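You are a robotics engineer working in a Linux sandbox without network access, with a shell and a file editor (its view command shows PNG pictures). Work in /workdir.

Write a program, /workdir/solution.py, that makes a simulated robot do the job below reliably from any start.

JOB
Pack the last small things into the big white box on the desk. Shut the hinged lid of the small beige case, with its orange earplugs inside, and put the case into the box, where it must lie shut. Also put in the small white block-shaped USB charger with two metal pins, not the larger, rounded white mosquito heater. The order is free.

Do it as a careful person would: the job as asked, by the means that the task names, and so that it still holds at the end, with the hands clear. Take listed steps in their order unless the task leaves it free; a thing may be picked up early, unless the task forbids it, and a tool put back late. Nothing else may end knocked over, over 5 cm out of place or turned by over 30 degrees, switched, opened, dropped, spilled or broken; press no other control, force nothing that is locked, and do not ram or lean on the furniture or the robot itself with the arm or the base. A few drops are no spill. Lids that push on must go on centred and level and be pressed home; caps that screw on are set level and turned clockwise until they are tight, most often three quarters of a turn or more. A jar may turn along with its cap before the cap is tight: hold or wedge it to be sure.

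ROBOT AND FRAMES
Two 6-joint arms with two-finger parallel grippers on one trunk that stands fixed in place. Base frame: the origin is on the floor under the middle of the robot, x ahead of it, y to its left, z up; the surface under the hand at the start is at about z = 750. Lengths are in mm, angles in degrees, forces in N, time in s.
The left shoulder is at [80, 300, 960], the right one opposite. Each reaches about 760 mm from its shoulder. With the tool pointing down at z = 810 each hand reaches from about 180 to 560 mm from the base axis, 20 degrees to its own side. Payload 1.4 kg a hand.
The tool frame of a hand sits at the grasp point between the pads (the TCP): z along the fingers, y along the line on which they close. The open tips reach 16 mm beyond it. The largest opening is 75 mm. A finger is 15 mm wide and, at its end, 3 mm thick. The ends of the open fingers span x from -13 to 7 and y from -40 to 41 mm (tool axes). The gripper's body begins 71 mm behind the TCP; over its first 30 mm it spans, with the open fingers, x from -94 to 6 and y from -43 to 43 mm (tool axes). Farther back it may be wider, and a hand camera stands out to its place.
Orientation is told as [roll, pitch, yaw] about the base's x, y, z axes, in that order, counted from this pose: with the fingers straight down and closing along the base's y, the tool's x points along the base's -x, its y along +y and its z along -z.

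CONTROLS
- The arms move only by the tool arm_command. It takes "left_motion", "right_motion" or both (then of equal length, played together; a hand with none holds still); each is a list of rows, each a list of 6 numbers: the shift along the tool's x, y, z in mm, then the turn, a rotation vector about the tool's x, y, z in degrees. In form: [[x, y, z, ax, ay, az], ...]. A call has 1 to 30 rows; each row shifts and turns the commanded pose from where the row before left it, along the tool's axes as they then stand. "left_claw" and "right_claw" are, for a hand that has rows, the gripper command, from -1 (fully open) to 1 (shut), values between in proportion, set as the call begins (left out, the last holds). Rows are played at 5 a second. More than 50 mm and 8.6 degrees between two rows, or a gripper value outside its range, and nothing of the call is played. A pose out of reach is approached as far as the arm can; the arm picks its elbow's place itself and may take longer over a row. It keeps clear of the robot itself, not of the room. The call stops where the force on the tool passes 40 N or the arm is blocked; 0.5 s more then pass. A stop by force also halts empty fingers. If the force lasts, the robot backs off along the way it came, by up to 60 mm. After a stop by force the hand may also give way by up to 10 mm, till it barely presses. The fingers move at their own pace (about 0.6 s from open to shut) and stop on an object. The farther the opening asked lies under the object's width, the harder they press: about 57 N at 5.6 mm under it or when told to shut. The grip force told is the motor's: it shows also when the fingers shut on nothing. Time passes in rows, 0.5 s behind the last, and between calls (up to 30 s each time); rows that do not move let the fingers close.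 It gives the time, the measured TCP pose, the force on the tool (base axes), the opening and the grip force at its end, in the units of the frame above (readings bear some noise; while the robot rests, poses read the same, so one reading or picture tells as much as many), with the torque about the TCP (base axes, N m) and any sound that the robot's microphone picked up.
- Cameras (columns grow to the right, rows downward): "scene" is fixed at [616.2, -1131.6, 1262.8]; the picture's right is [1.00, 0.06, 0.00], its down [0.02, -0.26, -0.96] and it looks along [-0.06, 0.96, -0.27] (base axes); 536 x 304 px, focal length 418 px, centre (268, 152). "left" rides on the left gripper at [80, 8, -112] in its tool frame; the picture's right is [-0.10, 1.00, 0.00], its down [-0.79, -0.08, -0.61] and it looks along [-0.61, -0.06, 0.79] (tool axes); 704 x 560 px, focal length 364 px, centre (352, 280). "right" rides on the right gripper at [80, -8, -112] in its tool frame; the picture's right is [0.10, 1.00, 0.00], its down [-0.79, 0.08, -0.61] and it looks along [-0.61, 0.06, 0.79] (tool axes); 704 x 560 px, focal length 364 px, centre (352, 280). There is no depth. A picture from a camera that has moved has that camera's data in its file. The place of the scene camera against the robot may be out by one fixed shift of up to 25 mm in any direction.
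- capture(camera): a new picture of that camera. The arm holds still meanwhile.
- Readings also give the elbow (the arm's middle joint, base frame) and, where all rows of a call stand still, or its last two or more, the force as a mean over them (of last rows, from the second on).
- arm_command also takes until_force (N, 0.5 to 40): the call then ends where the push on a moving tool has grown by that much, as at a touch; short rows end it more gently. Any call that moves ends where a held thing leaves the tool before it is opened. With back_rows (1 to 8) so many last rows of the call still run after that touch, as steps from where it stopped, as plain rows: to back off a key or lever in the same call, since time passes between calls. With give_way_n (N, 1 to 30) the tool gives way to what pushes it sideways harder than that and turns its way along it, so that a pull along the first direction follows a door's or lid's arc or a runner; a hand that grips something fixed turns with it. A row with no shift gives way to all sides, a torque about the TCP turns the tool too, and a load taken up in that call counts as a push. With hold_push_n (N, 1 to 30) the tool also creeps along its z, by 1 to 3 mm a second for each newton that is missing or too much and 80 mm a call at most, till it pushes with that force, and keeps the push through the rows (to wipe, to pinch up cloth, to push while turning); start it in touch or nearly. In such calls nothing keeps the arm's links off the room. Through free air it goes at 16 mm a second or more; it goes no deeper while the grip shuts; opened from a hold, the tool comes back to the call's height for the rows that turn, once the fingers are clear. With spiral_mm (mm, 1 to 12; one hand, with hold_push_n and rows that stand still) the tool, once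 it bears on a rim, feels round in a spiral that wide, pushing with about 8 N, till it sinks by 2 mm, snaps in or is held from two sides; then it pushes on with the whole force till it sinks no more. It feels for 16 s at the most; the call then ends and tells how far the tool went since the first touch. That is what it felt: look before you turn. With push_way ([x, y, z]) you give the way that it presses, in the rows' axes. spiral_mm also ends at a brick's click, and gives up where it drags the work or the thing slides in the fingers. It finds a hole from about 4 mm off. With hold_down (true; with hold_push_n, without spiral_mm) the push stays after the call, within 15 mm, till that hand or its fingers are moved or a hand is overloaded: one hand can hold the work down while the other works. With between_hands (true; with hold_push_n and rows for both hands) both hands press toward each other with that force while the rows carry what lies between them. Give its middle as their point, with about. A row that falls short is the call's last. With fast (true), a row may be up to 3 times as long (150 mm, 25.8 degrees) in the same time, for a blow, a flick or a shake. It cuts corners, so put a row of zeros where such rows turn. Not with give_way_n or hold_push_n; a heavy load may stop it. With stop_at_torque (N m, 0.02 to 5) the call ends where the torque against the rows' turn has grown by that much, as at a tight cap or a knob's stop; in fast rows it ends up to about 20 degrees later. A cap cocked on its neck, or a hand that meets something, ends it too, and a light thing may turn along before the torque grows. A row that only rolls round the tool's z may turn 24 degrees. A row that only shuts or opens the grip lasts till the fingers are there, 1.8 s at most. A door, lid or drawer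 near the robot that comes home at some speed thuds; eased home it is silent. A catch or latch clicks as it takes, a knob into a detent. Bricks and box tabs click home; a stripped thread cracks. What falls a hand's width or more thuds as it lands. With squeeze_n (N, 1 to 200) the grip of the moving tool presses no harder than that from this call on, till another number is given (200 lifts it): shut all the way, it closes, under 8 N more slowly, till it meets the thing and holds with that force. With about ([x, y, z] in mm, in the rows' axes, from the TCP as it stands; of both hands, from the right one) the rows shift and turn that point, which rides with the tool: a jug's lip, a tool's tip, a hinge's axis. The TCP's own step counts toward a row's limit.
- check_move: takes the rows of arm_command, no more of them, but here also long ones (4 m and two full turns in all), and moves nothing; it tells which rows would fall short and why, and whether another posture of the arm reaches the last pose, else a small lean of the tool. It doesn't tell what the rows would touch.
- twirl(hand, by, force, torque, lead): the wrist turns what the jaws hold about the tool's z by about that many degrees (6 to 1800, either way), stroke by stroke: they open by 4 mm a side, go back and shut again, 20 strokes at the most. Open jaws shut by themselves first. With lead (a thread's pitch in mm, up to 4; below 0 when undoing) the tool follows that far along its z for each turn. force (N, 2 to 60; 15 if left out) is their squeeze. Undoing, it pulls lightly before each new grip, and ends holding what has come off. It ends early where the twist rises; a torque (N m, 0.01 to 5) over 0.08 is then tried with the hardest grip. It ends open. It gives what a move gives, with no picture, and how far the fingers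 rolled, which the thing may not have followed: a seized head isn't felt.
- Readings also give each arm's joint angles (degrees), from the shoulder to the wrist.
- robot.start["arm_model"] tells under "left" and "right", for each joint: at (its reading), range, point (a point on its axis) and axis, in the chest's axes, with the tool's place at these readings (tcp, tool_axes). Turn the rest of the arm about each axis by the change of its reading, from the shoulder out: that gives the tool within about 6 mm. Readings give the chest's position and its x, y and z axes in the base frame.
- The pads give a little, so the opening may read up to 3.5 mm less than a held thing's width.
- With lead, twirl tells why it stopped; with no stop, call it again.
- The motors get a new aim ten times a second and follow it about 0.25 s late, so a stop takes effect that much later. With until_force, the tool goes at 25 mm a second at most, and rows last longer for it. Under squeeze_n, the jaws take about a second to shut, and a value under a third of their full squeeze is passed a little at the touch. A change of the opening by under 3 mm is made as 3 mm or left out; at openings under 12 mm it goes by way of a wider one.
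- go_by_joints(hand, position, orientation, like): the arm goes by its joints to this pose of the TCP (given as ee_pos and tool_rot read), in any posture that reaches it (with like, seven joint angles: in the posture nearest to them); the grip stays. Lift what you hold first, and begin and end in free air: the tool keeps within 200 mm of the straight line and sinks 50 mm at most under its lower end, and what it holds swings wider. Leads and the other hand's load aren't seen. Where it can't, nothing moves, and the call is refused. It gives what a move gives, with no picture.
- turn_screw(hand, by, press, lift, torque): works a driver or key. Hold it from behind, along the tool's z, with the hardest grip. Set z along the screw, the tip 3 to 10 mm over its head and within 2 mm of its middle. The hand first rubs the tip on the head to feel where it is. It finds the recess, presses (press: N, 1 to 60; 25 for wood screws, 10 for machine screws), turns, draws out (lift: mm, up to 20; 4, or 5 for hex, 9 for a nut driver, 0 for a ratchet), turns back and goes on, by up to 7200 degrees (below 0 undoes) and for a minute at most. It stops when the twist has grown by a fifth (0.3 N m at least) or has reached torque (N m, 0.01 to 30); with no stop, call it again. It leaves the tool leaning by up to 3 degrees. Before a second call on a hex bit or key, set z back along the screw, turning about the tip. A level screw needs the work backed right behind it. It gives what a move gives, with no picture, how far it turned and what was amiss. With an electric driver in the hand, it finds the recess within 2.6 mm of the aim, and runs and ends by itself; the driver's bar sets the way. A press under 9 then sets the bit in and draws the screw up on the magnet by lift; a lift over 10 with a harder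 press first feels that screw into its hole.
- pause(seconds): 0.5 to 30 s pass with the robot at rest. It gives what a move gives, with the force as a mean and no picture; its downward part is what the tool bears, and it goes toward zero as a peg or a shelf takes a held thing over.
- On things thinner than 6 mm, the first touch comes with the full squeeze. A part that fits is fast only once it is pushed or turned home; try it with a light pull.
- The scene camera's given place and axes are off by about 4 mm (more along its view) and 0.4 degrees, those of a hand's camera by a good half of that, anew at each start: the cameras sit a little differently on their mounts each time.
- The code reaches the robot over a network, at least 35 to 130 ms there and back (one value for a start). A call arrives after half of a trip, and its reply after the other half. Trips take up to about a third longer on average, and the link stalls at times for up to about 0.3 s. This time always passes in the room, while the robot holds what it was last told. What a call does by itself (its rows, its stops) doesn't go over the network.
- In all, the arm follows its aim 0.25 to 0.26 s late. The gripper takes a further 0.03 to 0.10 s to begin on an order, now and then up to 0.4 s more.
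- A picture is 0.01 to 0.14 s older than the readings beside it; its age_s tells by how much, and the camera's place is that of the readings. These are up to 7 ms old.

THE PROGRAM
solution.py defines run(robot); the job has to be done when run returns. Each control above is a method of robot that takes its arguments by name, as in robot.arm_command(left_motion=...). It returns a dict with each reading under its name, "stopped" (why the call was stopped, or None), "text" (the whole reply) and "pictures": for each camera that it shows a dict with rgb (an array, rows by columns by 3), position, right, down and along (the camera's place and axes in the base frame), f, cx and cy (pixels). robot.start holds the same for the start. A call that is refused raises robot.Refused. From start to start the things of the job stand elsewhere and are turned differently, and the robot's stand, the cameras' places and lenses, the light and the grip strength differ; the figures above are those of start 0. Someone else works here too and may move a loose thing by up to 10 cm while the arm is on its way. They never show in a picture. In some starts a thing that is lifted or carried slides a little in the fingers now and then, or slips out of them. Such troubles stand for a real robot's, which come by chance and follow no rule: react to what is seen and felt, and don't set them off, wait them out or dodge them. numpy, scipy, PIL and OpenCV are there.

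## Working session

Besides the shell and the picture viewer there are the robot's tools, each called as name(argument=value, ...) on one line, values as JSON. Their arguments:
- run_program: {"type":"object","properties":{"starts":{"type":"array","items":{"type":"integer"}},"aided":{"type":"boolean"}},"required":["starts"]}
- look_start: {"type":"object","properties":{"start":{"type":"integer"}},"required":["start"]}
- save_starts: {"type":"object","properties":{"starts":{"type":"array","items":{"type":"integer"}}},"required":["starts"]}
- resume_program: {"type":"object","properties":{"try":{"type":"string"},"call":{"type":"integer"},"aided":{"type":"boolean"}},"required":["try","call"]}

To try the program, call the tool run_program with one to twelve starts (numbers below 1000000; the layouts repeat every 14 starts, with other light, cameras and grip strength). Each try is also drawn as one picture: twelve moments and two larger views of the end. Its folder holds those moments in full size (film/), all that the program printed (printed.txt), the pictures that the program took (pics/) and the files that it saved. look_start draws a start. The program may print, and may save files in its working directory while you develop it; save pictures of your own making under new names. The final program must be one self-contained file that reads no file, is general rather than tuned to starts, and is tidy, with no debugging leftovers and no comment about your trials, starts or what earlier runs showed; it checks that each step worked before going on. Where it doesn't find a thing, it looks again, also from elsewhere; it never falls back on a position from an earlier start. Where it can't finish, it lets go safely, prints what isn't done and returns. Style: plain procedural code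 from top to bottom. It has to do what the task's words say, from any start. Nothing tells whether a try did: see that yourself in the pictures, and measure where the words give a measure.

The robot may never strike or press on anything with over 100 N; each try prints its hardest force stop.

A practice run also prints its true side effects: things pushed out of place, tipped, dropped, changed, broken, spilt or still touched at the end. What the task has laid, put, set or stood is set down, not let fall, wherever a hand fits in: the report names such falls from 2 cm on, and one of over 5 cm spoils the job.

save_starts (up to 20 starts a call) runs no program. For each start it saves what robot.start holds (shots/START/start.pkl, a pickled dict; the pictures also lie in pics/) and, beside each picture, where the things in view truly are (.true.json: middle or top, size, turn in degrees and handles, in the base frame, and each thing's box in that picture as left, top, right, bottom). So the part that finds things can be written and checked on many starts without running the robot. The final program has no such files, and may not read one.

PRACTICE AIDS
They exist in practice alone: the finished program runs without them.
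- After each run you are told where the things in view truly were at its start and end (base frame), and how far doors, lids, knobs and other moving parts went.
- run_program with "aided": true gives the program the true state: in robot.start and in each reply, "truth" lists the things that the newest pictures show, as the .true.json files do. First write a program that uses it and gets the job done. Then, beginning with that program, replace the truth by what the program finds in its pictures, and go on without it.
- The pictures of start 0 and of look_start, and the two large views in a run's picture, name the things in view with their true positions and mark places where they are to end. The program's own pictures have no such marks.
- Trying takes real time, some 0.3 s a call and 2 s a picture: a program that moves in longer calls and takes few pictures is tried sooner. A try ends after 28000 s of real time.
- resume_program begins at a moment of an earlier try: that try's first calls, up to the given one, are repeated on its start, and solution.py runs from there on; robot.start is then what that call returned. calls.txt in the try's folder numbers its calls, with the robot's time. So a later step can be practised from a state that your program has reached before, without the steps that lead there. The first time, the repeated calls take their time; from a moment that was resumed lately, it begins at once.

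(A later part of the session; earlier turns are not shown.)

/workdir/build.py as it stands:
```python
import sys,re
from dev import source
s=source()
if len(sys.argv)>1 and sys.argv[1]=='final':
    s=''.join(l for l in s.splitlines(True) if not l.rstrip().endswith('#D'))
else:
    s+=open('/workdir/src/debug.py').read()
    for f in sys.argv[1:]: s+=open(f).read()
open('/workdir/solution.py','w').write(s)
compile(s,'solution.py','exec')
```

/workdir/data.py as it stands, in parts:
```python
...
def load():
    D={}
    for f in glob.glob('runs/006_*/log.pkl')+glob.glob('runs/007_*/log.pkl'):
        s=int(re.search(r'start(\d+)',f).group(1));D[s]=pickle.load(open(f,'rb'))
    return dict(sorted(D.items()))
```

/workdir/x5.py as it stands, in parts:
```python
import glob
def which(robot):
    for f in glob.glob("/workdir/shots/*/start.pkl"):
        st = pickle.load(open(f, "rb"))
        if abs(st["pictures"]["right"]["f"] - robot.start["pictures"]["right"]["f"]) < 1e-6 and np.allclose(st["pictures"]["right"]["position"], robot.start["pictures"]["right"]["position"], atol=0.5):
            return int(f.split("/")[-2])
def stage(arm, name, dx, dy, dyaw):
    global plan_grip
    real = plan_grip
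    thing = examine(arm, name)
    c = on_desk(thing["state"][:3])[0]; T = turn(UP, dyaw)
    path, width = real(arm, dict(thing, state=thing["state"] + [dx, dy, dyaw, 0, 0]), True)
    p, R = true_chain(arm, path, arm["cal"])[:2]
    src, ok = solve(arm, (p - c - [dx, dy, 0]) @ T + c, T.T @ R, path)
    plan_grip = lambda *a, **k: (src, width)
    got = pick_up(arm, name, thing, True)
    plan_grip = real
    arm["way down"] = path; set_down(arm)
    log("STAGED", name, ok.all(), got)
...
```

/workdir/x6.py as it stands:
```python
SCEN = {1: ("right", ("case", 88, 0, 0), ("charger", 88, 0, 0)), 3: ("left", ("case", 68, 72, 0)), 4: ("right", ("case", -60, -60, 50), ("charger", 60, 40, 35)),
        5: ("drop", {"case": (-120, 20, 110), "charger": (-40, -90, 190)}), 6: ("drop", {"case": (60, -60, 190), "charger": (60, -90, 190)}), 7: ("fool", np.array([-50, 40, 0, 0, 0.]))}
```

```bash
cd /workdir && cat src/p5_task.py
```

```text
# ---------------------------------------------------------------- shutting the lid

def still_there(arm, name, thing):
    """A last look from above a thing. Gives its best known state, or None if it has moved."""
    view = look(arm)
    seen = view["things"].get(name)
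    if seen is None or seen["score"] < 0.8:
        seen = fit_thing(view, camera_of(arm, view), thing["shape"], thing["state"])
    change = seen["state"] - thing["state"]
    log(" still there", np.round(change, 1), np.round(seen["score"], 2))  #D
    if seen["score"] < 0.3 or np.linalg.norm(change[:2]) > 10 or abs(wrap(change[2], 180)) > 12:
        return None
    arm["things"][name] = seen if seen["score"] > 0.8 and seen["shape"] == thing["shape"] else thing
    return arm["things"][name]


def plan_lid(arm, case):
    """A path of the shut fingertips that comes down behind the lid and follows it round its hinge.

    An upright lid is only tipped over, by its top, as the light case slides away from a push
    lower down. Fingers that overhang it would press on its edge and jam it, so they lean along
    the hinge or away from the lid where the arm can reach that.
    """
    origin, axes = on_desk(case["state"][:3])
    lid = max(case["state"][3], 0)
    last, radius = (52, 35) if lid > 72 else (0, 28)
    angles = np.radians(np.r_[lid, np.linspace(lid, last, int((lid - last) / 14) + 2)])
    above = np.r_[np.interp(lid, [30, 90], [22, 30]), [11] * (len(angles) - 1)]
    arc = np.c_[above * np.sin(angles) - radius * np.cos(angles), 0 * angles,
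                above * np.cos(angles) + radius * np.sin(angles)]
    arc[0, 2] = max(arc[0, 2], arc[1, 2])
    tips = (HINGE + arc) @ axes.T + origin + np.clip(case["state"][4], -3, 3) * UP
    tips = np.r_[[np.r_[tips[0, :2], DESK + 85]], tips]
    turns, leans, rolls = np.mgrid[-180:180:15, 10:41:10, -15:16:15].reshape(3, -1)
    R = tool_axes(case["state"][2] + turns, leans, rolls)[:, None]
    q, reached = solve(arm, tips - R @ FINGERTIP, R)
    overhang = np.degrees(np.arcsin(R[:, 0, :, 2] @ axes[:, 0]))
    cost = (np.maximum(overhang, 0) / 5 * (lid > 60) + leans / 20 + np.abs(rolls) / 15
            + np.maximum(45 - q[..., 2].min(1), 0) / 10)
    cost[~reached.all(1) | (clearance(arm, q, 0, "case").min(1) < 8)] = np.inf
    best = cost.argmin()
    log(" lid plan", turns[best], leans[best], rolls[best], np.round(overhang[best]), np.round(cost[best], 1), np.round(q[best][:, 2].min()))  #D
    return (q[best], last) if cost[best] < 7.5 else None


def push_lid(arm, case, plan):
    """One stroke on the lid. Where that lays the lid down, it is pressed till its catch clicks."""
    path, last = plan
    if not (travel(arm, path[0], 0) and settle(arm, 4) and still_there(arm, "case", case)):
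        return
    arm["clicked"] = False
    if play(arm, path[1:2], step=12.0) and settle(arm, 3.5) and follow(arm, path[2:], 8.0) and last == 0:
        p, R = true_chain(arm, path[-1], arm["cal"])[:2]
        for q in solve(arm, p - np.outer([6, 12, 20, 30], UP), R, path[-1])[0]:
            if arm["clicked"] or not play(arm, [q], step=8.0):
                break
    lift_clear(arm, 50)
    arm["things"]["case"] = dict(case, state=np.r_[case["state"][:3], last, 0])


# ---------------------------------------------------------------- picking up

def plan_grip(arm, thing, rough=False):
    """Joint angles from above a thing down to a grip across it, and the width of that grip.

    The hand leans as it will in the box, so that the thing arrives there level. A rough grip,
    which only serves to shift the thing on the desk, may also be askew and off the middle.
    """
    size, state = SIZES[thing["shape"]], thing["state"]
    sides = [0, 180] if (thing["shape"] == "charger" and not rough) or state[3] > SHUT else [0, 180, 90, -90]
    options = np.meshgrid(sides, [41, 35, 28, 20, 10, 0, -10, -20], [0, -22, 22][:1 + 2 * rough], [0, 9][:1 + rough])
    turns, leans, twists, backs = np.reshape(options, (4, -1))
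    over_pins = (turns % 180 != 0) & (thing["shape"] == "charger")
    widths = np.where(turns % 180 == 0, size[1], size[0] + PIN_LENGTH * over_pins)
    R = tool_axes(state[2] + turns + twists, leans)[:, None]
    pads = (np.r_[state[:2], DESK + np.clip(state[4], -4, 5) + size[2] - 4.5 - 2 * (state[3] > SHUT)]
            - backs[:, None] * turn(UP, state[2] + turns)[..., 0])
    q, reached = solve(arm, pads[:, None] + np.outer([58, 32, 16, 0], UP) - R @ PAD, R)
    name = thing["shape"].split()[-1]
    gaps = np.array([clearance(arm, path, min(width + 26, 75), name).min() for path, width in zip(q, widths)])
    cost = (-leans / 10 + (turns % 180 != 0) * 1.5 + np.maximum(12 - gaps, 0) / 3
            + 5 * over_pins + np.abs(twists) / 4 + backs / 3)
    cost[~reached.all(1) | (gaps < 4)] = np.inf
    best = cost.argmin()
    log(" grip plan", turns[best], leans[best], twists[best], backs[best], np.round(cost[best], 1), np.round(gaps[best]))  #D
    return (q[best], widths[best]) if np.isfinite(cost[best]) else None


def holds(arm):
    return arm["load"] is not None and grip_width(arm) > 15


def pick_up(arm, name, thing, rough=False):
    """Grips a thing and lifts it. Tells whether it is held."""
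    plan = plan_grip(arm, thing, rough)
    if plan is None or not travel(arm, plan[0][0], min(plan[1] + 26, 75)):
        return False
    thing = still_there(arm, name, thing)
    plan = thing and plan_grip(arm, thing, rough)
    if plan is None:
        return False
    path, width = plan
    if not (travel(arm, path[1], min(width + 26, 75), name) and settle(arm)
            and play(arm, path[2:], step=10.0) and settle(arm)):
        lift_clear(arm)
        return False
    set_grip(arm, 0, squeeze_n=35)
    set_grip(arm, 0)
    p, R = hand_pose(arm)
    origin, axes = on_desk(thing["state"][:3])
    size = np.add(SIZES[thing["shape"]], [2 * PIN_LENGTH * (thing["shape"] == "charger"), 0, 0])
    block = np.mgrid[-0.5:0.6:0.5, -0.5:0.6:0.5, 0:2].reshape(3, -1).T * size
    arm["load"], arm["way down"] = (block @ axes.T + origin + thing["state"][4] * UP - p) @ R, path
    if not (holds(arm) and (rough or abs(grip_width(arm) + 1.5 - width) < 7)):
        release(arm)
        return False
    del arm["things"][name]
    if play(arm, path[-2::-1], step=15.0) and holds(arm):
        return True
    set_down(arm)
    return False


def release(arm):
    set_grip(arm, min(grip_width(arm) + 20, 75))
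    arm["load"] = None
    lift_clear(arm)


def set_down(arm):
    """Sets what the hand still holds on the desk, where it came from unless another way down was chosen."""
    for _ in range(3):
        if holds(arm) and travel(arm, arm["way down"][0]):
            settle(arm)
            play(arm, arm["way down"][1:], step=10.0)
            release(arm)
    if not holds(arm):
        arm["load"] = None


def shift_to_middle(arm, name, thing):
    """Moves a thing that lies awkwardly toward the open desk before the box. Tells whether it had hold of it."""
    if not pick_up(arm, name, thing, rough=True):
        return False
    foot, heading, _ = near_wall(arm)
    p, R = true_chain(arm, arm["way down"], arm["cal"])[:2]
    places = foot + np.mgrid[-170:-109:30, -150:61:30, :1].reshape(3, -1).T @ turn(UP, heading).T
    shifts = places - on_desk(thing["state"][:3])[0]
    shifts = shifts[np.linalg.norm(shifts, axis=1) > 40]
    paths, reached = solve(arm, p + shifts[:, None], R, arm["way down"])
    room = clearance(arm, paths[:, :3], 75).min(1)
    cost = np.where(reached.all(1) & (room > 20), np.linalg.norm(shifts, axis=1), np.inf)
    if np.isfinite(cost).any():
        arm["way down"] = paths[cost.argmin()]
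    log(" shift", np.round(shifts[cost.argmin()]), np.round(cost.min()))  #D
    set_down(arm)
    arm["things"][name] = dict(thing, state=thing["state"] + np.r_[shifts[cost.argmin(), :2], 0, 0, 0])
    return True


# ---------------------------------------------------------------- setting down in the box

def near_wall(arm):
    """The middle of the foot of the wall that faces the robot, its inward heading and its length."""
    box = arm["boxes"][-1]
    k = int(np.round(wrap(-box[2]) / 90)) % 4
    heading = wrap(box[2] + 90 * k)
    return on_desk(box)[0] - turn(UP, heading)[:, 0] * BOX[k % 2] / 2, heading, BOX[1 - k % 2]


def way_in(spot):
    """Joint angles from over the rim down to the spot: the shoulder lowers the hand and the wrist keeps its lean."""
    return spot + np.outer([14, 11.5, 9, 7, 5, 3.5, 2.2, 1, 0], [0, -1, 0, 1, 0, 0])


def load_foot(arm, q):
    """The middle of the underside of the load."""
    p, R = true_chain(arm, q, arm["cal"])[:2]
    return p + R @ arm["load"][::2].mean(0)


def plan_spot(arm, lane, width, margin):
    """Joint angles that bring the load low in the box, a lane's distance from the wall on the arm's side.

    The hand dips in with the near wall between its body and its camera; the margin is for its
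    front part. Where reach is to spare, the elbow bends more and the margin grows.
    """
    foot, heading, length = near_wall(arm)
    frame = turn(UP, heading)
    along = arm["side"] * (length / 2 - lane)
    front = np.r_[spheres_of(arm, width)[:, 2] > -95, [False] * 5]

    def limits(x):
        q, spare = x[:6], x[6]
        gaps = sphere_gaps(arm, way_in(q)[4:], width).min(0) - np.where(front, margin + spare, 7)
        slant = 100 * true_chain(arm, q, arm["cal"])[1][2, 1]
        depth, _, drop = (load_foot(arm, q) - foot) @ frame - [55, along, CONTENTS]
        return np.r_[gaps, depth, drop, 14 - slant, 14 + slant]

    def cost(x):
        _, aside, drop = (load_foot(arm, x[:6]) - foot) @ frame - [0, along, CONTENTS]
        return (drop ** 2 / 16 + aside ** 2 / 2 - 0.45 * x[2] - 0.5 * x[6]) / 20

    def improve(x):
        bounds = np.clip(x[:6, None] + [-9, 9], arm["range"][:, :1], arm["range"][:, 1:])
        return minimize(cost, x, method="SLSQP", bounds=[*bounds, (0, 4)],
                        constraints={"type": "ineq", "fun": limits}, options={"maxiter": 40, "ftol": 1e-3}).x

    leans, depths, heights = np.mgrid[42:63:4, 60:100:6, 50:85:8].reshape(3, -1)
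    asides = np.full(len(leans), arm["side"] * (length / 2 - max(lane, 75)))
    seeds = solve(arm, foot + np.c_[depths, asides, heights] @ frame.T, tool_axes(heading, leans))[0]
    seeds = sorted(np.c_[seeds, 0 * leans], key=lambda x: load_foot(arm, x[:6])[2] - 4 * min(limits(x).min(), 0))
    for x in sorted((improve(improve(seed)) for seed in seeds[:3]), key=cost):
        log("  spot", np.round(load_foot(arm, x[:6])), np.round(x), np.round(limits(x).min(), 1))  #D
        if (limits(x).min() > -1 and load_foot(arm, x[:6])[2] < HIGHEST_RELEASE - 3
                and clearance(arm, way_in(x[:6]), width).min() > 2):
            return x[:6]
    return None


def sight_rim(arm, spot):
    """Measures the box afresh from a little way before the spot and from right above it.

    Tells whether it was seen there, standing where it was thought to be.
    """
    stand, seen = len(arm["boxes"]), False
    p, R = true_chain(arm, way_in(spot)[0], arm["cal"])[:2]
    frame = turn(UP, near_wall(arm)[1])
    before = solve(arm, p + frame @ [-100, 0, 45], turn(frame[:, 1], 6) @ R, spot)[0]
    for q in (before, way_in(spot)[0] + [0, -2, 0, 2, 0, 0]):
        if not (travel(arm, q) and rest(arm, 1.0) and holds(arm)):
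            return False
        seen = look(arm)["box seen"] or seen
        if len(arm["boxes"]) != stand:
            return False
    return seen


def lower_in(arm, spot, width):
    """Lowers the load from over the rim to the spot and lets go, unless the hand is held up too high."""
    path = way_in(spot)
    heights = true_chain(arm, path, arm["cal"])[0][:, 2]
    log(" entry", np.round(true_chain(arm, path[[0, 4, 8]], arm["cal"])[0]).tolist(), np.round(clearance(arm, path, width)), np.round(spot))  #D
    free = follow(arm, path[1:], 5.0)
    for _ in range(3):
        if not (rest(arm, 1.0) and free and holds(arm)) or hand_pose(arm)[0][2] < heights[-1] + 4:
            break
        free = follow(arm, path[-1:], 5.0)
    height = hand_pose(arm)[0][2]
    log(" down", free, np.round(hand_pose(arm)[0], 1), np.round(clearance(arm, joints(arm), width), 1))  #D
    arrived = not holds(arm) or (height < heights[-1] + 15 and load_foot(arm, joints(arm))[2] < HIGHEST_RELEASE)
    if arrived:
        set_grip(arm, width)
        arm["load"] = None
    for _ in range(3):
        if follow(arm, path[heights > hand_pose(arm)[0][2] + 5][::-1], 8.0):
            break
    return arrived


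def put_in_box(arm, lane):
    """Carries the load into the box and sets it down. Tells whether it left the hand in there."""
    width, margin = min(grip_width(arm) + 9, 75), 8
    for _ in range(5):
        spot = plan_spot(arm, lane, width, margin) if holds(arm) else None
        if spot is None:
            break
        spot = plan_spot(arm, lane, width, margin) if sight_rim(arm, spot) else None
        if spot is not None and travel(arm, way_in(spot)[0]) and rest(arm, 1.0) and holds(arm):
            if lower_in(arm, spot, width):
                return True
            margin += 4
    return False


def peek(arm, earlier=None):
    """The floor of the box as seen from above, as a map of colours with 2 mm to the pixel."""
    foot, heading, _ = near_wall(arm)
    if earlier and earlier["stand"] == len(arm["boxes"]):
        q = earlier["q"]
    else:
        q = aim_camera(arm, foot + turn(UP, heading) @ [85, 85 * arm["side"], CONTENTS], 300, heading - 120 * arm["side"], 0)
    if q is None or not travel(arm, q, 0):
        return None
    view = look(arm)
    origin, axes = on_desk(arm["boxes"][-1])
    half = BOX / 2 - 8
    grid = np.mgrid[-half[0]:half[0]:2, -half[1]:half[1]:2, 20:21][..., 0].transpose(1, 2, 0)
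    pixels = project(view, camera_of(arm, view), grid @ axes.T + origin)
    colours = np.stack([sample(cv2.GaussianBlur(layer, (0, 0), 1.5), pixels) for layer in cv2.split(view["rgb"])], -1)
    return {"q": q, "stand": len(arm["boxes"]), "colours": np.log(colours + 10),
            "shown": sample(view["free"], pixels) > 0.99}


def news_in_box(arm, before):
    """The areas (mm2) of what has come into the box since an earlier peek, and of what is orange in that."""
    after = peek(arm, before)
    if before is None or after is None:
        return 0, 0
    shown = before["shown"] & after["shown"]
    olds = [np.roll(before["colours"], shift, (0, 1)) for shift in np.mgrid[-4:5, -4:5].reshape(2, -1).T]
    olds = [old + np.median((after["colours"] - old)[shown], axis=0) for old in olds]
    old, window = min(olds, key=lambda old: np.abs(after["colours"] - old)[shown].sum()), np.ones((5, 5), np.uint8)
    change = np.maximum(after["colours"] - cv2.dilate(old, window), cv2.erode(old, window) - after["colours"]).max(-1)
    new = cv2.morphologyEx(np.uint8(change * shown > 0.1), cv2.MORPH_OPEN, window[:3, :3]) > 0
    redness = after["colours"][..., 0] - after["colours"][..., 1]
    orange = new & (redness > np.median(redness[shown]) + 0.4)
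    log(" news", 4 * new.sum(), 4 * orange.sum())  #D
    PEEKS.append((before, after, new))  #D
    return 4 * new.sum(), 4 * orange.sum()


# ---------------------------------------------------------------- the job

def park(arm):
    set_down(arm)
    for _ in range(3):
        if travel(arm, arm["home"], None if holds(arm) else 75):
            break
        lift_clear(arm)


def fetch(arm, helper, name):
    """The other hand brings a thing that the packing hand cannot see or get at. Tells whether it found it."""
    park(arm)
    helper["things"] = dict(arm["things"])
    thing = examine(helper, name) if len(helper["views"]) >= 5 or survey(helper) else None
    if thing:
        shift_to_middle(helper, name, thing)
        arm["things"][name] = helper["things"].get(name, thing)
    park(helper)
    return thing is not None


def pack(arm, helper, name):
    """Gets one thing into the box, trying again after whatever goes wrong. Gives what is amiss, or None."""
    before, heading, presses, carried, placed = peek(arm), None, 0, False, False
    for _ in range(14):
        thing = examine(arm, name, heading)
        if thing is None:
            new, orange = news_in_box(arm, before) if carried else (0, 0)
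            if placed or new > 400:
                return "the case lies open in the box" if name == "case" and orange > 150 else None
            if not fetch(arm, helper, name):
                return f"the {name} was not found"
            continue
        to_shut = name == "case" and (thing["state"][3] > SHUT or (not arm["clicked"] and presses < 2))
        plan = plan_lid(arm, thing) if to_shut else plan_grip(arm, thing)
        if plan is None:
            if plan_grip(arm, thing, rough=True):
                shift_to_middle(arm, name, thing)
            else:
                fetch(arm, helper, name)
        elif to_shut:
            presses += thing["state"][3] <= SHUT
            push_lid(arm, thing, plan)
            heading = bearing(arm, thing["state"])
            heading += wrap(thing["state"][2] + 90 - heading, 180)
        elif pick_up(arm, name, thing):
            carried, placed = True, put_in_box(arm, LANES[name])
            set_down(arm)
            new, orange = news_in_box(arm, before) if placed else (0, 0)
            if new > 400 and name not in arm["things"]:
                return "the case lies open in the box" if name == "case" and orange > 150 else None
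    return f"the {name} is not in the box"


def run(robot):
    arm, helper = new_arm(robot, "right"), new_arm(robot, "left")
    amiss = {name: f"the {name} is not in the box" for name in LANES}
    try:
        if survey(arm):
            for name in LANES:
                amiss[name] = pack(arm, helper, name)
        else:
            amiss["box"] = "the box was not found"
    except robot.Refused as refusal:
        amiss["refusal"] = f"the robot refused a move ({refusal})"
    park(helper)
    park(arm)
    faults = [fault for fault in amiss.values() if fault]
    print("Not done: " + "; ".join(faults) if faults else "The charger and the shut case are in the box.")
```

```bash
cd /workdir && cat src/debug.py lg.sh pl.sh sm.py pk.py; ls runs | tail -12; ls shots; ls runs/024_start3; grep -v -E "settle|follow|  box |cost |blob" runs/024_start3/printed.txt | cut -c1-170 | head -90
```

```text
import pickle, time
np.set_printoptions(precision=1, suppress=True, linewidth=200)
LOG = open("log.txt", "w")
DUMP = []
PEEKS = []
def log(*a):
    print(*a, file=LOG); LOG.flush()
def truth_of(r):
    o = ""
    for t in r.get("truth", []):
        n = t["name"]
        if "lid" in n and "case" in n: o += " lid %.0f" % t["now"]
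        elif "beige" in n or "usb charger" in n or "big white" in n:
            o += " %s %s y%.0f t%.0f" % (n.split()[-1], "%.0f,%.0f,%.0f" % tuple(t["centre"]), t["yaw"], t["tilt"])
    return o
KNOWN = ("stopped", "text", "time_s", "truth", "pictures", "chest", "left", "right")
def trace(arm):
    r = arm["reply"]; h = arm["hand"]
    extra = {k: v for k, v in r.items() if not k.startswith(KNOWN)}
    DUMP.append(("move", h, arm["aim"], {k: v for k, v in r.items() if k not in ("text", "pictures")}))
    log("   >%d t%.0f" % (len(DUMP), r["time_s"]), np.round(hand_pose(arm)[0], 1), "F", np.round(r[h + "_wrist_force"]), "w", r[h + "_grip_width"], r[h + "_grip_force"], truth_of(r), extra or "", r["stopped"] or "")
    if r["stopped"]: print("t%.0f" % r["time_s"], r["stopped"][:150])
def trace_view(arm, view):
    DUMP.append(("look", arm["hand"], arm["cal"], list(arm["boxes"]), view["things"], arm["load"]))
    log("   @%d LOOK" % len(DUMP), view["box seen"], {n: (t["shape"][:4], np.round(t["state"], 1), round(float(t["score"]), 2)) for n, t in view["things"].items()})
main = run
def run(robot):
    try:
        main(robot)
    finally:
        pickle.dump(({k: v for k, v in robot.start.items() if k != "pictures"}, DUMP), open("dump.pkl", "wb"))
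        pickle.dump(PEEKS, open("peeks.pkl", "wb"))
#!/bin/bash
grep -v '^  box\|^  cost\|^  blob' $1/log.txt | sed 's/charger 500,-130,763 y-89 t90//; s/box 736,-13,812 y-91 t0//; s/array(//g; s/, dtype[^)]*)//; s/  */ /g' | cut -c1-${2:-170}
#!/bin/bash
# placing part of a log: $1 run, $2 which entry
awk -v n=$2 '/ entry/{c++} c==n{print; if(/news|travel/)exit}' $1/log.txt | sed -E 's/ lid [-0-9]+//; s/ F / F/; s/ w [0-9.]+ [0-9.]+//; s/ case 480,[05]*,757 y-90 t0//; s/ y-9[0-9] t0//; s/  */ /g' | awk '/follow/{sub(/\] \[.*/,"]");printf "%s\n",$0;next} /^ >/{printf "%s",substr($0,1,135); next} {print}' 
"""one line a start from a run's dump"""
import sys,glob,pickle,re,numpy as np
for d in sorted(glob.glob('runs/%s_*'%sys.argv[1]),key=lambda d:int(d.split('start')[1])):
    st,D=pickle.load(open(d+'/dump.pkl','rb'));L=open(d+'/log.txt').read()
    o=d.split('_')[1]+' t%d'%[x for x in D if x[0]=='move'][-1][3]['time_s']
    o+=' lid%d grip%d entry%d'%(L.count('lid plan'),L.count('grip plan')//2,L.count(' entry'))
    last={};prev=None;ev=[]
    for i,x in enumerate(D):
        if x[0]!='move':continue
        r=x[3];h=x[1]
        if r['stopped']: ev.append('%d:%s'%(i+1,re.sub(r'^stopped.*?: ','',r['stopped'])[:28]))
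        for t in r.get('truth',[]):
            n=t['name']
            k='case' if 'beige' in n else 'chg' if 'usb charger' in n else 'box' if 'big white' in n else None
            if not k: continue
            c=np.array(t['centre'])
            if k in last and r[h+'_grip_force']<10 and prev[h+'_grip_force']>10 and last[k][0][2]>775 and c[0]>625 and abs(last[k][0][2]-c[2])>0.5 and k!='box': ev.append('%s rel %d,%d,%d'%(k,*last[k][0]))
            if k in last and np.linalg.norm(c[:2]-last[k][0][:2])>(8 if k=='box' else 25) and c[2]<(775 if k!='box' else 999) and last[k][0][2]<(775 if k!='box' else 999): ev.append('%d:%s MOVED %d,%d'%(i+1,k,*c[:2]))
            last[k]=(c,t)
        prev=r
    print(o,' '.join('%s %d,%d,%d t%d'%(k,*c,t['tilt']) for k,(c,t) in sorted(last.items()) if k!='box' or abs(c[0]-736)>1.5),'|',*ev,'| news',re.findall(r'news (\d+ \d+)',L))
import sys,glob,cv2,numpy as np
ims=[]
for d in sys.argv[1:]:
    f=sorted(glob.glob(d+'/pics/*_right.png'))[-1]
    im=cv2.imread(f)[:330,130:620];im=np.uint8(np.clip(im*(200/np.percentile(im,97)),0,255))
    ims.append(cv2.putText(cv2.resize(im,None,fx=.75,fy=.75,interpolation=cv2.INTER_AREA),d.split('_')[1],(3,16),0,.5,(0,255,255)))
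while len(ims)%4: ims.append(ims[0]*0)
cv2.imwrite('m.png',np.concatenate([np.concatenate(ims[i:i+4],1) for i in range(0,len(ims),4)],0))
022_start33
022_start34
022_start35
022_start36
023_start31
023_start36
024_start1
024_start3
024_start4
024_start5
024_start6
024_start7
0
1
10
11
12
13
14
15
16
17
18
19
2
3
4
5
6
7
8
9
calls.txt
dump.pkl
film
film.png
log.txt
peeks.pkl
pics
printed.txt
solution.py
scenario ('left', ('case', 68, 72, 0))
The charger and the shut case are in the box.
```

```bash
cd /workdir && grep -v -E "settle|follow|  box |  cost |blob|^   >" runs/024_start3/log.txt | cut -c1-150 | sed 's/array(//g; s/  */ /g' | grep -v "LOOK\|travel" | head -60; python3 - <<'E'
import pickle,glob
for f in sorted(glob.glob('shots/*/start.pkl'),key=lambda f:int(f.split('/')[1])):
    st=pickle.load(open(f,'rb'));print(f.split('/')[1],st['right_joint angles'],st['left_joint angles'][:4],st['right_wrist_force'],st['pictures']['right']['f'])
E
```

```text
 grip plan 0 41 0 0 -4.1 21.0
 still there [ 0.4 1.6 -0. -12.9 -1.9] 0.68
STAGED case True True
JOB
 lid plan -180 10 -15 -10.0 inf 28.0
 grip plan 0 41 22 9 4.4 20.0
 grip plan 0 41 22 9 4.4 20.0
 still there [-0. 1.6 0. 0.5 -0.4] 0.81
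 grip plan 0 41 22 9 4.4 20.0
 shift [-32. -66. 0.] 73.0
 lid plan 75 40 -15 24.0 7.8 46.0
 grip plan 0 41 0 0 -4.1 20.0
 grip plan 0 41 0 0 -4.1 20.0
 still there [-0.3 2.7 -0.3 -9.1 -0.8] 0.63
 grip plan 0 41 0 0 -4.1 20.0
 shift [-34. -32. 0.] 46.0
 lid plan 75 40 0 10.0 4.0 45.0
 still there [ 0.3 3.5 0.7 2.4 -4.3] 0.61
 lid plan 90 40 0 0.0 2.0 54.0
 still there [ -0.1 -2.5 359.6 -0. -0.3] 0.84
 grip plan 0 41 0 0 -4.1 20.0
 grip plan 0 41 0 0 -4.1 20.0
 still there [-2.9 0.4 -0.2 -1.8 1.2] 0.84
 grip plan 0 41 0 0 -4.1 21.0
 spot [726. -51. 788.] [ 22. 81. 28. 19. 101. 10. 0.] -0.0
 spot [723. -53. 787.] [ 22. 81. 28. 20. 101. 11. 0.] -0.0
 REBASE [ 0.1 -0.8 0.2 -0.5 0.1 -0.2]
 entry [[693.0, -64.0, 926.0], [708.0, -58.0, 847.0], [712.0, -56.0, 803.0]] [57. 53. 41. 30. 18. 11. 8. 9. 7.] [ 22. 81. 28. 20. 101. 11.]
 down True [713.1 -56.1 805.7] 7.7
 news 3104 0
 grip plan 0 41 0 0 -4.1 25.0
 grip plan 0 41 0 0 -4.1 25.0
 still there [0.3 0. 0. 0. 0. ] 1.0
 grip plan 0 41 0 0 -4.1 25.0
 spot [ 726. -108. 785.] [ 22. 80. 30. 21. 118. 11. 0.] -0.0
 spot [ 725. -107. 784.] [ 22. 80. 28. 23. 118. 9. 0.] -0.0
 entry [[694.0, -112.0, 928.0], [710.0, -106.0, 849.0], [713.0, -105.0, 804.0]] [29. 20. 15. 13. 10. 8. 8. 9. 7.] [ 22. 80. 28. 23. 118. 9.]
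 down True [ 714.7 -105. 808.3] 8.4
 news 1620 0
0 [-0.2, 26.7, 0.0, 93.3, 59.8, 89.6, -0.3] [0.2, 26.5, 0.0, 93.2] [0.7, -0.3, -1.0] 363.9
1 [0.3, 26.8, 0.0, 93.3, 59.9, 90.4, -0.2] [0.3, 26.7, 0.0, 93.2] [0.4, -0.1, 0.3] 363.9
2 [-0.3, 26.8, 0.0, 93.4, 59.5, 90.3, -0.3] [-0.3, 26.6, 0.0, 93.3] [0.2, -0.6, 0.1] 363.9
3 [-0.2, 26.8, 0.0, 93.3, 60.1, 90.2, -0.4] [-0.3, 26.7, 0.0, 93.2] [-0.4, -0.2, -0.1] 363.9
4 [0.3, 26.8, 0.0, 93.3, 60.0, 90.4, -0.2] [0.3, 26.7, 0.0, 93.2] [-0.6, 0.4, 0.0] 363.9
5 [0.3, 26.8, 0.0, 93.3, 60.3, 90.4, -0.2] [-0.2, 26.7, 0.0, 93.2] [-0.4, 1.0, 0.5] 363.9
6 [0.3, 26.8, 0.0, 93.3, 59.8, 90.4, -0.2] [0.3, 26.6, 0.0, 93.3] [0.8, 0.4, 0.1] 363.9
7 [0.3, 26.8, 0.0, 93.3, 59.9, 90.4, -0.3] [0.2, 26.7, 0.0, 93.3] [0.7, 0.5, 0.7] 363.9
8 [0.3, 26.8, 0.0, 93.3, 59.9, 90.3, -0.3] [-0.3, 26.6, 0.0, 93.2] [-0.9, -0.4, 0.7] 363.9
9 [0.3, 26.8, 0.0, 93.3, 59.8, 90.5, -0.3] [-0.3, 26.7, 0.0, 93.2] [-1.7, 0.6, -0.4] 363.9
10 [0.3, 26.8, 0.0, 93.3, 59.8, 90.3, -0.3] [-0.1, 26.6, 0.0, 93.2] [0.0, 0.5, 0.1] 363.9
11 [0.1, 26.8, 0.0, 93.4, 60.5, 90.2, -0.2] [0.3, 26.4, 0.0, 92.5] [0.8, 0.3, 0.5] 363.9
12 [0.3, 26.8, 0.0, 93.3, 60.0, 90.3, -0.3] [0.3, 26.7, 0.0, 93.2] [-0.2, 1.0, 0.3] 363.9
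13 [-0.2, 26.8, 0.0, 93.4, 60.6, 89.6, -0.3] [-0.2, 26.6, 0.0, 93.0] [-0.7, 0.0, 0.7] 363.9
14 [0.2, 26.8, 0.0, 93.3, 59.9, 90.3, -0.3] [-0.2, 26.6, 0.0, 93.3] [-0.8, -0.8, 0.6] 363.9
15 [0.3, 26.8, 0.0, 93.3, 59.8, 90.4, -0.2] [0.3, 26.6, 0.0, 93.2] [-0.6, -0.2, -0.2] 363.9
16 [0.0, 26.8, 0.0, 93.4, 59.5, 90.3, -0.3] [0.3, 26.7, 0.0, 93.4] [0.4, 0.7, -0.6] 363.9
17 [0.3, 26.8, 0.0, 93.3, 60.0, 90.2, -0.4] [-0.3, 26.7, 0.0, 93.3] [-1.2, 0.1, 0.0] 363.9
18 [-0.3, 26.8, 0.0, 93.3, 60.0, 90.4, -0.2] [-0.2, 26.6, 0.0, 93.2] [-1.1, 0.6, 0.4] 363.9
19 [0.3, 26.8, 0.0, 93.3, 60.0, 90.4, -0.2] [-0.3, 26.6, 0.0, 93.2] [0.3, 0.0, 0.5] 363.9
```

```bash
cd /workdir && python3 - <<'E'
s=open('x5.py').read()
a=s.index('def which'); b=s.index('def stage')
s=s[:a]+'''def which(robot):
    def gap(k):
        st = pickle.load(open("/workdir/shots/%d/start.pkl" % k, "rb"))
        return sum(np.abs(cv2.blur(np.float32(st["pictures"][c]["rgb"]), (9, 9)) - cv2.blur(np.float32(robot.start["pictures"][c]["rgb"]), (9, 9))).mean() for c in ("scene", "right", "left"))
    return min(SCEN, key=gap)
'''+s[b:]
open('x5.py','w').write(s)
open('x6.py','w').write('''SCEN = {1: ("right", ("case", 88, 0, 0), ("charger", 88, 0, 0)), 4: ("right", ("case", -60, -60, 50), ("charger", 60, 40, 35)),
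        6: ("drop", {"case": (60, -60, 190), "charger": (60, -90, 190)}), 8: ("right", ("case", -95, 0, 0), ("charger", -95, 0, 0)),
        9: ("left", ("case", 0, 95, 0)), 10: ("right", ("charger", 0, 95, 0)), 11: ("right", ("case", 0, -95, 0), ("charger", 40, -85, 0))}
''')
E
python3 build.py x5.py x6.py
```

```text
(no output)
```

run_program(starts=[1,4,6,8,9,10,11], aided=true)

```text
start 1: the program ran to its end; ended at 362 s after 195 calls; force stops 0; side effects: none; picture: runs/025_start1/film.png
truly, at the start (base frame, mm): earplug case lid middle [508.0, 50.0, 785.0], turned to 100.0 degrees (shut 0.0, open 115.0); beige earplug case middle [480.0, 50.0, 757.0], turned -90.0 degrees; big white box middle [736.0, -13.0, 812.0], turned -91.0 degrees; white usb charger middle [500.0, -130.0, 763.0], turned -89.0 degrees; orange earplug middle [474.0, 50.0, 759.0], turned 0.0 degrees; orange earplug middle [486.0, 50.0, 759.0], turned -179.0 degrees; white carton of cotton pads middle [668.0, 122.0, 762.0], turned -91.0 degrees; flat white carton of floss middle [733.0, 121.0, 758.0], turned -91.0 degrees; thick white supply flex middle [614.0, 612.0, 738.0]; slim white toothbrush carton middle [739.0, 53.0, 762.0], turned -91.0 degrees; cap of the shampoo tube middle [722.0, 21.0, 767.0], turned -92.0 degrees
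truly, at the end (base frame, mm): earplug case lid middle [736.0, -63.0, 777.0], turned to -0.0 degrees (shut 0.0, open 115.0); beige earplug case middle [733.0, -63.0, 767.0], turned -88.0 degrees; big white box middle [736.0, -13.0, 812.0], turned -91.0 degrees; white carton of cotton pads middle [668.0, 122.0, 762.0], turned -91.0 degrees; flat white carton of floss middle [733.0, 121.0, 758.0], turned -91.0 degrees; thick white supply flex middle [614.0, 612.0, 738.0]; orange earplug middle [743.0, -72.0, 765.0], turned 161.0 degrees; orange earplug middle [739.0, -60.0, 767.0], turned 149.0 degrees; slim white toothbrush carton middle [739.0, 53.0, 762.0], turned -91.0 degrees; cap of the shampoo tube middle [722.0, 21.0, 767.0], turned -92.0 degrees
truly, parts that move: earplug case lid turns from 0 (shut) to 115 (open) degrees: 100 at the start, -0 to 100.7 on the way, -0 at the end
scenario ('right', ('case', 88, 0, 0), ('charger', 88, 0, 0))
The charger and the shut case are in the box.

start 4: the program ran to its end; ended at 306 s after 168 calls; force stops 0; side effects: none; picture: runs/025_start4/film.png
truly, at the start (base frame, mm): earplug case lid middle [508.0, 50.0, 785.0], turned to 100.0 degrees (shut 0.0, open 115.0); beige earplug case middle [480.0, 50.0, 757.0], turned -90.0 degrees; big white box middle [736.0, -13.0, 812.0], turned -91.0 degrees; white usb charger middle [500.0, -130.0, 763.0], turned -89.0 degrees; orange earplug middle [474.0, 50.0, 759.0], turned 0.0 degrees; orange earplug middle [486.0, 50.0, 759.0], turned -179.0 degrees; white carton of cotton pads middle [668.0, 122.0, 762.0], turned -91.0 degrees; thick white supply flex middle [614.0, 612.0, 738.0]
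truly, at the end (base frame, mm): earplug case lid middle [735.0, -68.0, 779.0], turned to -0.0 degrees (shut 0.0, open 115.0); beige earplug case middle [733.0, -67.0, 768.0], turned -73.0 degrees; big white box middle [736.0, -13.0, 812.0], turned -91.0 degrees; white carton of cotton pads middle [668.0, 122.0, 762.0], turned -91.0 degrees; thick white supply flex middle [614.0, 612.0, 738.0]; orange earplug middle [737.0, -69.0, 769.0], turned 166.0 degrees; orange earplug middle [745.0, -72.0, 767.0], turned -166.0 degrees
truly, parts that move: earplug case lid turns from 0 (shut) to 115 (open) degrees: 100 at the start, -0 to 100.2 on the way, -0 at the end; red switch of the socket block turns from -12 (shut) to 12 (open) degrees: -12 at the start, -12 to -12 on the way, -12 at the end
scenario ('right', ('case', -60, -60, 50), ('charger', 60, 40, 35))
The charger and the shut case are in the box.

start 6: the program ran to its end; ended at 338 s after 182 calls; force stops 0; side effects: usb charger is still touched; picture: runs/025_start6/film.png
truly, at the start (base frame, mm): earplug case lid middle [508.0, 50.0, 785.0], turned to 100.0 degrees (shut 0.0, open 115.0); beige earplug case middle [480.0, 50.0, 757.0], turned -90.0 degrees; big white box middle [736.0, -13.0, 812.0], turned -91.0 degrees; white usb charger middle [500.0, -130.0, 763.0], turned -89.0 degrees; orange earplug middle [474.0, 50.0, 759.0], turned 0.0 degrees; orange earplug middle [486.0, 50.0, 759.0], turned -179.0 degrees; white carton of cotton pads middle [668.0, 122.0, 762.0], turned -91.0 degrees; flat white carton of floss middle [733.0, 121.0, 758.0], turned -91.0 degrees; thick white supply flex middle [614.0, 612.0, 738.0]; slim white toothbrush carton middle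 [739.0, 53.0, 762.0], turned -91.0 degrees; cap of the shampoo tube middle [722.0, 21.0, 767.0], turned -92.0 degrees
truly, at the end (base frame, mm): earplug case lid middle [753.0, -52.0, 776.0], turned to -0.0 degrees (shut 0.0, open 115.0); beige earplug case middle [750.0, -53.0, 766.0], turned -89.0 degrees; big white box middle [751.0, -11.0, 812.0], turned -88.0 degrees; white usb charger middle [413.0, -297.0, 865.0], turned 4.0 degrees; white carton of cotton pads middle [675.0, 120.0, 762.0], turned -88.0 degrees; flat white carton of floss middle [739.0, 122.0, 758.0], turned -88.0 degrees; thick white supply flex middle [614.0, 612.0, 738.0]; slim white toothbrush carton middle [750.0, 54.0, 762.0], turned -88.0 degrees; orange earplug middle [761.0, -61.0, 765.0], turned 162.0 degrees
truly, parts that move: earplug case lid turns from 0 (shut) to 115 (open) degrees: 100 at the start, -0 to 100 on the way, -0 at the end; red switch of the socket block turns from -12 (shut) to 12 (open) degrees: -12 at the start, -12 to -12 on the way, -12 at the end
scenario ('drop', {'case': (60, -60, 190), 'charger': (60, -90, 190)})
The charger and the shut case are in the box.

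start 8: the program ran to its end; ended at 286 s after 157 calls; force stops 0; side effects: none; picture: runs/025_start8/film.png
truly, at the start (base frame, mm): earplug case lid middle [508.0, 50.0, 785.0], turned to 100.0 degrees (shut 0.0, open 115.0); beige earplug case middle [480.0, 50.0, 757.0], turned -90.0 degrees; big white box middle [736.0, -13.0, 812.0], turned -91.0 degrees; white usb charger middle [500.0, -130.0, 763.0], turned -89.0 degrees; orange earplug middle [474.0, 50.0, 759.0], turned 0.0 degrees; orange earplug middle [486.0, 50.0, 759.0], turned -179.0 degrees; white carton of cotton pads middle [668.0, 122.0, 762.0], turned -91.0 degrees; flat white carton of floss middle [733.0, 121.0, 758.0], turned -91.0 degrees; thick white supply flex middle [614.0, 612.0, 738.0]; slim white toothbrush carton middle [739.0, 53.0, 762.0], turned -91.0 degrees; cap of the shampoo tube middle [722.0, 21.0, 767.0], turned -92.0 degrees
truly, at the end (base frame, mm): earplug case lid middle [742.0, -55.0, 776.0], turned to -0.0 degrees (shut 0.0, open 115.0); beige earplug case middle [739.0, -56.0, 766.0], turned -81.0 degrees; big white box middle [736.0, -13.0, 812.0], turned -91.0 degrees; white carton of cotton pads middle [668.0, 122.0, 762.0], turned -91.0 degrees; flat white carton of floss middle [733.0, 121.0, 758.0], turned -91.0 degrees; thick white supply flex middle [614.0, 612.0, 738.0]; slim white toothbrush carton middle [739.0, 53.0, 762.0], turned -91.0 degrees; orange earplug middle [751.0, -62.0, 764.0], turned -177.0 degrees; cap of the shampoo tube middle [722.0, 21.0, 767.0], turned -92.0 degrees; orange earplug middle [746.0, -46.0, 766.0], turned 162.0 degrees
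truly, parts that move: earplug case lid turns from 0 (shut) to 115 (open) degrees: 100 at the start, -0 to 100.3 on the way, -0 at the end
scenario ('right', ('case', -95, 0, 0), ('charger', -95, 0, 0))
The charger and the shut case are in the box.

start 9: the program ran to its end; ended at 270 s after 152 calls; force stops 0; side effects: none; picture: runs/025_start9/film.png
truly, at the start (base frame, mm): earplug case lid middle [508.0, 50.0, 785.0], turned to 100.0 degrees (shut 0.0, open 115.0); beige earplug case middle [480.0, 50.0, 757.0], turned -90.0 degrees; big white box middle [736.0, -13.0, 812.0], turned -91.0 degrees; white usb charger middle [500.0, -130.0, 763.0], turned -89.0 degrees; orange earplug middle [474.0, 50.0, 759.0], turned 0.0 degrees; orange earplug middle [486.0, 50.0, 759.0], turned -179.0 degrees; white carton of cotton pads middle [668.0, 122.0, 762.0], turned -91.0 degrees; flat white carton of floss middle [733.0, 121.0, 758.0], turned -91.0 degrees; thick white supply flex middle [614.0, 612.0, 738.0]; slim white toothbrush carton middle [739.0, 53.0, 762.0], turned -91.0 degrees
truly, at the end (base frame, mm): earplug case lid middle [720.0, -67.0, 779.0], turned to -0.0 degrees (shut 0.0, open 115.0); beige earplug case middle [719.0, -64.0, 769.0], turned -179.0 degrees; big white box middle [736.0, -13.0, 812.0], turned -91.0 degrees; white usb charger middle [719.0, -121.0, 785.0], turned 109.0 degrees; white carton of cotton pads middle [668.0, 122.0, 762.0], turned -91.0 degrees; flat white carton of floss middle [733.0, 121.0, 758.0], turned -91.0 degrees; orange earplug middle [712.0, -75.0, 767.0], turned 64.0 degrees; thick white supply flex middle [614.0, 612.0, 738.0]; orange earplug middle [728.0, -72.0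, 767.0], turned 68.0 degrees; slim white toothbrush carton middle [739.0, 53.0, 762.0], turned -91.0 degrees
truly, parts that move: earplug case lid turns from 0 (shut) to 115 (open) degrees: 100 at the start, -0 to 100.2 on the way, -0 at the end; red switch of the socket block turns from -12 (shut) to 12 (open) degrees: -12 at the start, -12 to -12 on the way, -12 at the end
scenario ('left', ('case', 0, 95, 0))
The charger and the shut case are in the box.

start 10: the program ran to its end; ended at 265 s after 147 calls; force stops 0; side effects: none; picture: runs/025_start10/film.png
truly, at the start (base frame, mm): earplug case lid middle [508.0, 50.0, 785.0], turned to 100.0 degrees (shut 0.0, open 115.0); beige earplug case middle [480.0, 50.0, 757.0], turned -90.0 degrees; big white box middle [736.0, -13.0, 812.0], turned -91.0 degrees; white usb charger middle [500.0, -130.0, 763.0], turned -89.0 degrees; orange earplug middle [474.0, 50.0, 759.0], turned 0.0 degrees; orange earplug middle [486.0, 50.0, 759.0], turned -179.0 degrees; white carton of cotton pads middle [668.0, 122.0, 762.0], turned -91.0 degrees; flat white carton of floss middle [733.0, 121.0, 758.0], turned -91.0 degrees; thick white supply flex middle [614.0, 612.0, 738.0]; slim white toothbrush carton middle [739.0, 53.0, 762.0], turned -91.0 degrees; cap of the shampoo tube middle [722.0, 21.0, 767.0], turned -92.0 degrees
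truly, at the end (base frame, mm): earplug case lid middle [740.0, -66.0, 777.0], turned to -0.0 degrees (shut 0.0, open 115.0); beige earplug case middle [736.0, -66.0, 767.0], turned -87.0 degrees; big white box middle [736.0, -13.0, 812.0], turned -91.0 degrees; white carton of cotton pads middle [668.0, 122.0, 762.0], turned -91.0 degrees; flat white carton of floss middle [733.0, 121.0, 758.0], turned -91.0 degrees; thick white supply flex middle [614.0, 612.0, 738.0]; orange earplug middle [747.0, -74.0, 765.0], turned 175.0 degrees; orange earplug middle [743.0, -62.0, 766.0], turned 162.0 degrees; slim white toothbrush carton middle [739.0, 53.0, 762.0], turned -91.0 degrees; cap of the shampoo tube middle [722.0, 21.0, 767.0], turned -92.0 degrees
truly, parts that move: earplug case lid turns from 0 (shut) to 115 (open) degrees: 100 at the start, -0 to 100 on the way, -0 at the end; red switch of the socket block turns from -12 (shut) to 12 (open) degrees: -12 at the start, -12 to -12 on the way, -12 at the end
scenario ('right', ('charger', 0, 95, 0))
The charger and the shut case are in the box.

start 11: the program ran to its end; ended at 315 s after 162 calls; force stops 0; side effects: beige earplug case was let fall 3 cm into its place; white usb charger was let fall 2 cm into its place; picture: runs/025_start11/film.png
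truly, at the start (base frame, mm): earplug case lid middle [508.0, 50.0, 785.0], turned to 100.0 degrees (shut 0.0, open 115.0); beige earplug case middle [480.0, 50.0, 757.0], turned -90.0 degrees; big white box middle [736.0, -13.0, 812.0], turned -91.0 degrees; white usb charger middle [500.0, -130.0, 763.0], turned -89.0 degrees; orange earplug middle [474.0, 50.0, 759.0], turned 0.0 degrees; orange earplug middle [486.0, 50.0, 759.0], turned -179.0 degrees; white carton of cotton pads middle [668.0, 122.0, 762.0], turned -91.0 degrees; flat white carton of floss middle [733.0, 121.0, 758.0], turned -91.0 degrees; thick white supply flex middle [614.0, 612.0, 738.0]; slim white toothbrush carton middle [739.0, 53.0, 762.0], turned -91.0 degrees; cap of the shampoo tube middle [722.0, 21.0, 767.0], turned -92.0 degrees
truly, at the end (base frame, mm): earplug case lid middle [740.0, -59.0, 777.0], turned to -0.0 degrees (shut 0.0, open 115.0); beige earplug case middle [737.0, -60.0, 767.0], turned -74.0 degrees; big white box middle [736.0, -13.0, 812.0], turned -91.0 degrees; white carton of cotton pads middle [668.0, 122.0, 762.0], turned -91.0 degrees; flat white carton of floss middle [733.0, 121.0, 758.0], turned -91.0 degrees; thick white supply flex middle [614.0, 612.0, 738.0]; orange earplug middle [749.0, -65.0, 765.0], turned -178.0 degrees; slim white toothbrush carton middle [739.0, 53.0, 762.0], turned -91.0 degrees; orange earplug middle [743.0, -53.0, 766.0], turned 175.0 degrees; cap of the shampoo tube middle [722.0, 21.0, 767.0], turned -92.0 degrees
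truly, parts that move: earplug case lid turns from 0 (shut) to 115 (open) degrees: 100 at the start, -0 to 100.2 on the way, -0 at the end
scenario ('right', ('case', 0, -95, 0), ('charger', 40, -85, 0))
The charger and the shut case are in the box.
```

```bash
cd /workdir && ./lg.sh runs/025_start6 210 | grep -v "settle\|follow" | awk '/DROPPED/{c++} {a[NR]=$0; if(/DROPPED/) n[c]=NR} END{for(i=n[2]-22;i<=n[2]+10;i++)print a[i]; print "....."; for(i=NR-25;i<=NR;i++)print a[i]}'
```

```text
 >92 t172 [ 504.6 -133.2 864. ] F [-4. -1. 0.] w 0.0 37.0 lid -0 case 737,-56,766 y-85 t18 
 @93 LOOK True {'charger': ('char', [ 491.2, -139.6, 90.8, 0. , -0. ]), 0.91)}
 grip plan 0 41 0 0 -4.1 25.0
 grip plan 0 41 0 0 -4.1 25.0
 travel hop 0 12.0 42.0 [ 491. -146. 833.]
 >94 t176 [ 491.3 -146.1 833.2] F [ 5. 1. -0.] w 53.9 0.0 lid -0 case 737,-56,766 y-85 t18 
 @95 LOOK True {'charger': ('char', [ 491.6, -140.4, 91.2, 0. , -0.1]), 1.0)}
 still there [ 0.5 -0.8 0.4 0. -0. ] 1.0
 grip plan 0 41 0 0 -4.1 25.0
 travel hop 0 27.0 57.0 [ 492. -146. 807.]
 >96 t178 [ 492.4 -145.6 806.8] F [-0. 0. 2.] w 53.9 0.1 lid -0 case 737,-56,766 y-85 t18 
 >97 t180 [ 490.9 -146.4 772.4] F [2. 1. 1.] w 53.9 0.1 lid -0 case 737,-56,766 y-85 t18 
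 >98 t181 [ 491.4 -146.9 774.1] F [ 6. 1. -2.] w 53.9 0.1 lid -0 case 737,-56,766 y-85 t18 
 >99 t183 [ 491.7 -146.8 773.7] F [-0. -0. -0.] w 27.5 35.3 lid -0 case 737,-56,766 y-85 t18 charger 499,-130,763 y-3 t90 
 >100 t184 [ 491.7 -146.8 773.7] F [-0. 0. -0.] w 27.5 35.7 lid -0 case 737,-56,766 y-85 t18 charger 499,-130,763 y-8 t90 
 >101 t186 [ 491.1 -147.8 830.6] F [-0. -0. -2.] w 27.5 35.4 lid -0 case 737,-56,766 y-85 t18 charger 499,-130,820 y10 t90 
 spot [ 702. -124. 775.] [ 21. 77. 34. 23. 114. 15. 0.] 0.0
 travel hop 0 3.0 -7.0 [ 555. -141. 806.]
 >102 t194 [ 554.6 -136.3 818.7] F [3. 1. 5.] w 27.5 35.6 lid -0 case 739,-56,766 y-85 t18 box 741,-13,812 y-90 t0 charger 567,-130,805 y18 t60 
 >103 t194 [ 554.3 -136.4 818.3] F [2. 0. 6.] w 27.5 35.6 lid -0 case 739,-56,766 y-86 t18 box 741,-13,812 y-90 t0 charger 567,-130,804 y18 t60 
 >104 t196 [ 556.3 -135.1 818.3] F [3. 2. 5.] w 35.4 0.1 lid -0 case 741,-57,766 y-86 t18 box 742,-15,812 y-90 t0 charger 592,-118,763 y-134 t90 
 >105 t198 [ 555.9 -138.6 814.4] F [0. 1. 4.] w 0.0 0.1 lid -0 case 741,-57,766 y-87 t18 box 743,-15,812 y-89 t0 charger 592,-118,763 y-134 t90 
DROPPED charger
 travel hop 0 3.0 1.0 [ 380. -100. 980.]
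 >106 t204 [380.8 -99.5 980.7] F [4. 2. 2.] w 0.0 0.0 lid -0 case 741,-57,766 y-88 t18 box 743,-15,812 y-89 t0 charger 592,-118,763 y-134 t90 
 @107 LOOK True {}
 travel hop 0 146.0 176.0 [380. 50. 970.]
 >108 t207 [382.2 50. 967.9] F [-3. -5. -3.] w 0.0 0.0 lid -0 case 741,-57,766 y-88 t18 box 743,-15,812 y-89 t0 charger 592,-118,763 y-134 t90 
 @109 LOOK True {}
 travel hop 0 147.0 177.0 [440. 20. 970.]
 >110 t210 [442.1 22.7 968.5] F [1. 1. 1.] w 0.0 0.0 lid -0 case 741,-57,766 y-88 t18 box 743,-15,812 y-89 t0 charger 592,-118,763 y-134 t90 
 @111 LOOK True {}
 travel hop 0 146.0 176.0 [ 380. -330. 980.]
.....
 travel hop 0 87.0 117.0 [500. -60. 990.]
 >169 t312 [498.8 -59.2 986.7] F [6. 4. 2.] w 27.8 35.3 lid -0 case 750,-53,766 y-89 t18 box 751,-11,812 y-88 t0 charger 525,-67,976 y-85 t69 
 @170 LOOK True {}
 travel hop 0 85.0 115.0 [500. -90. 980.]
 >171 t315 [499.8 -89.8 978.2] F [4. 2. 1.] w 27.8 34.9 lid -0 case 750,-53,766 y-89 t18 box 751,-11,812 y-88 t0 charger 533,-89,975 y144 t91 
 @172 LOOK True {}
 travel hop 0 85.0 115.0 [ 480. -200. 990.]
 >173 t320 [ 479.9 -198.6 988.4] F [ 4. 3. -0.] w 27.8 35.1 lid -0 case 750,-53,766 y-89 t18 box 751,-11,812 y-88 t0 charger 497,-180,972 y112 t55 
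 @174 LOOK True {}
 travel hop 0 108.0 138.0 [ 450. -300. 990.]
 >175 t323 [ 453.2 -298.3 989.6] F [ 3. -0. 1.] w 27.8 35.2 lid -0 case 750,-53,766 y-89 t18 box 751,-11,812 y-88 t0 charger 481,-285,982 y39 t81 
 @176 LOOK True {}
 travel hop 0 161.0 191.0 [ 400. -220. 1000.]
 >177 t326 [ 400.2 -219.6 999.7] F [ 1. 1. -2.] w 27.8 35.0 lid -0 case 750,-53,766 y-89 t18 box 751,-11,812 y-88 t0 charger 430,-215,989 y16 t70 
 @178 LOOK True {}
 travel hop 0 24.0 54.0 [673. -94. 958.]
 >179 t330 [673.6 -94.1 956.9] F [-6. -2. -2.] w 27.8 35.2 lid -0 case 750,-53,766 y-89 t18 box 751,-11,812 y-88 t0 charger 686,-74,944 y159 t63 
 @180 LOOK True {}
 news 8384 0
 travel hop 0 101.0 131.0 [396. 297. 886.]
 >181 t332 [396.5 296.9 885.6] F [ 0. -0. 0.] w 75.1 0.1 lid -0 case 750,-53,766 y-89 t18 box 751,-11,812 y-88 t0 charger 686,-74,944 y159 t63 
 travel hop 22 -6.0 -4.0 [ 581. -123. 836.]
 travel hop 22 -6.0 -4.0 [ 581. -123. 836.]
 travel hop 22 -6.0 -4.0 [ 581. -123. 836.]
 travel hop 3 5.0 35.0 [ 390. -300. 884.]
 >182 t338 [ 389.7 -299. 882. ] F [-0. 0. 1.] w 27.8 35.3 lid -0 case 750,-53,766 y-89 t18 box 751,-11,812 y-88 t0 charger 413,-297,865 y4 t50 
```

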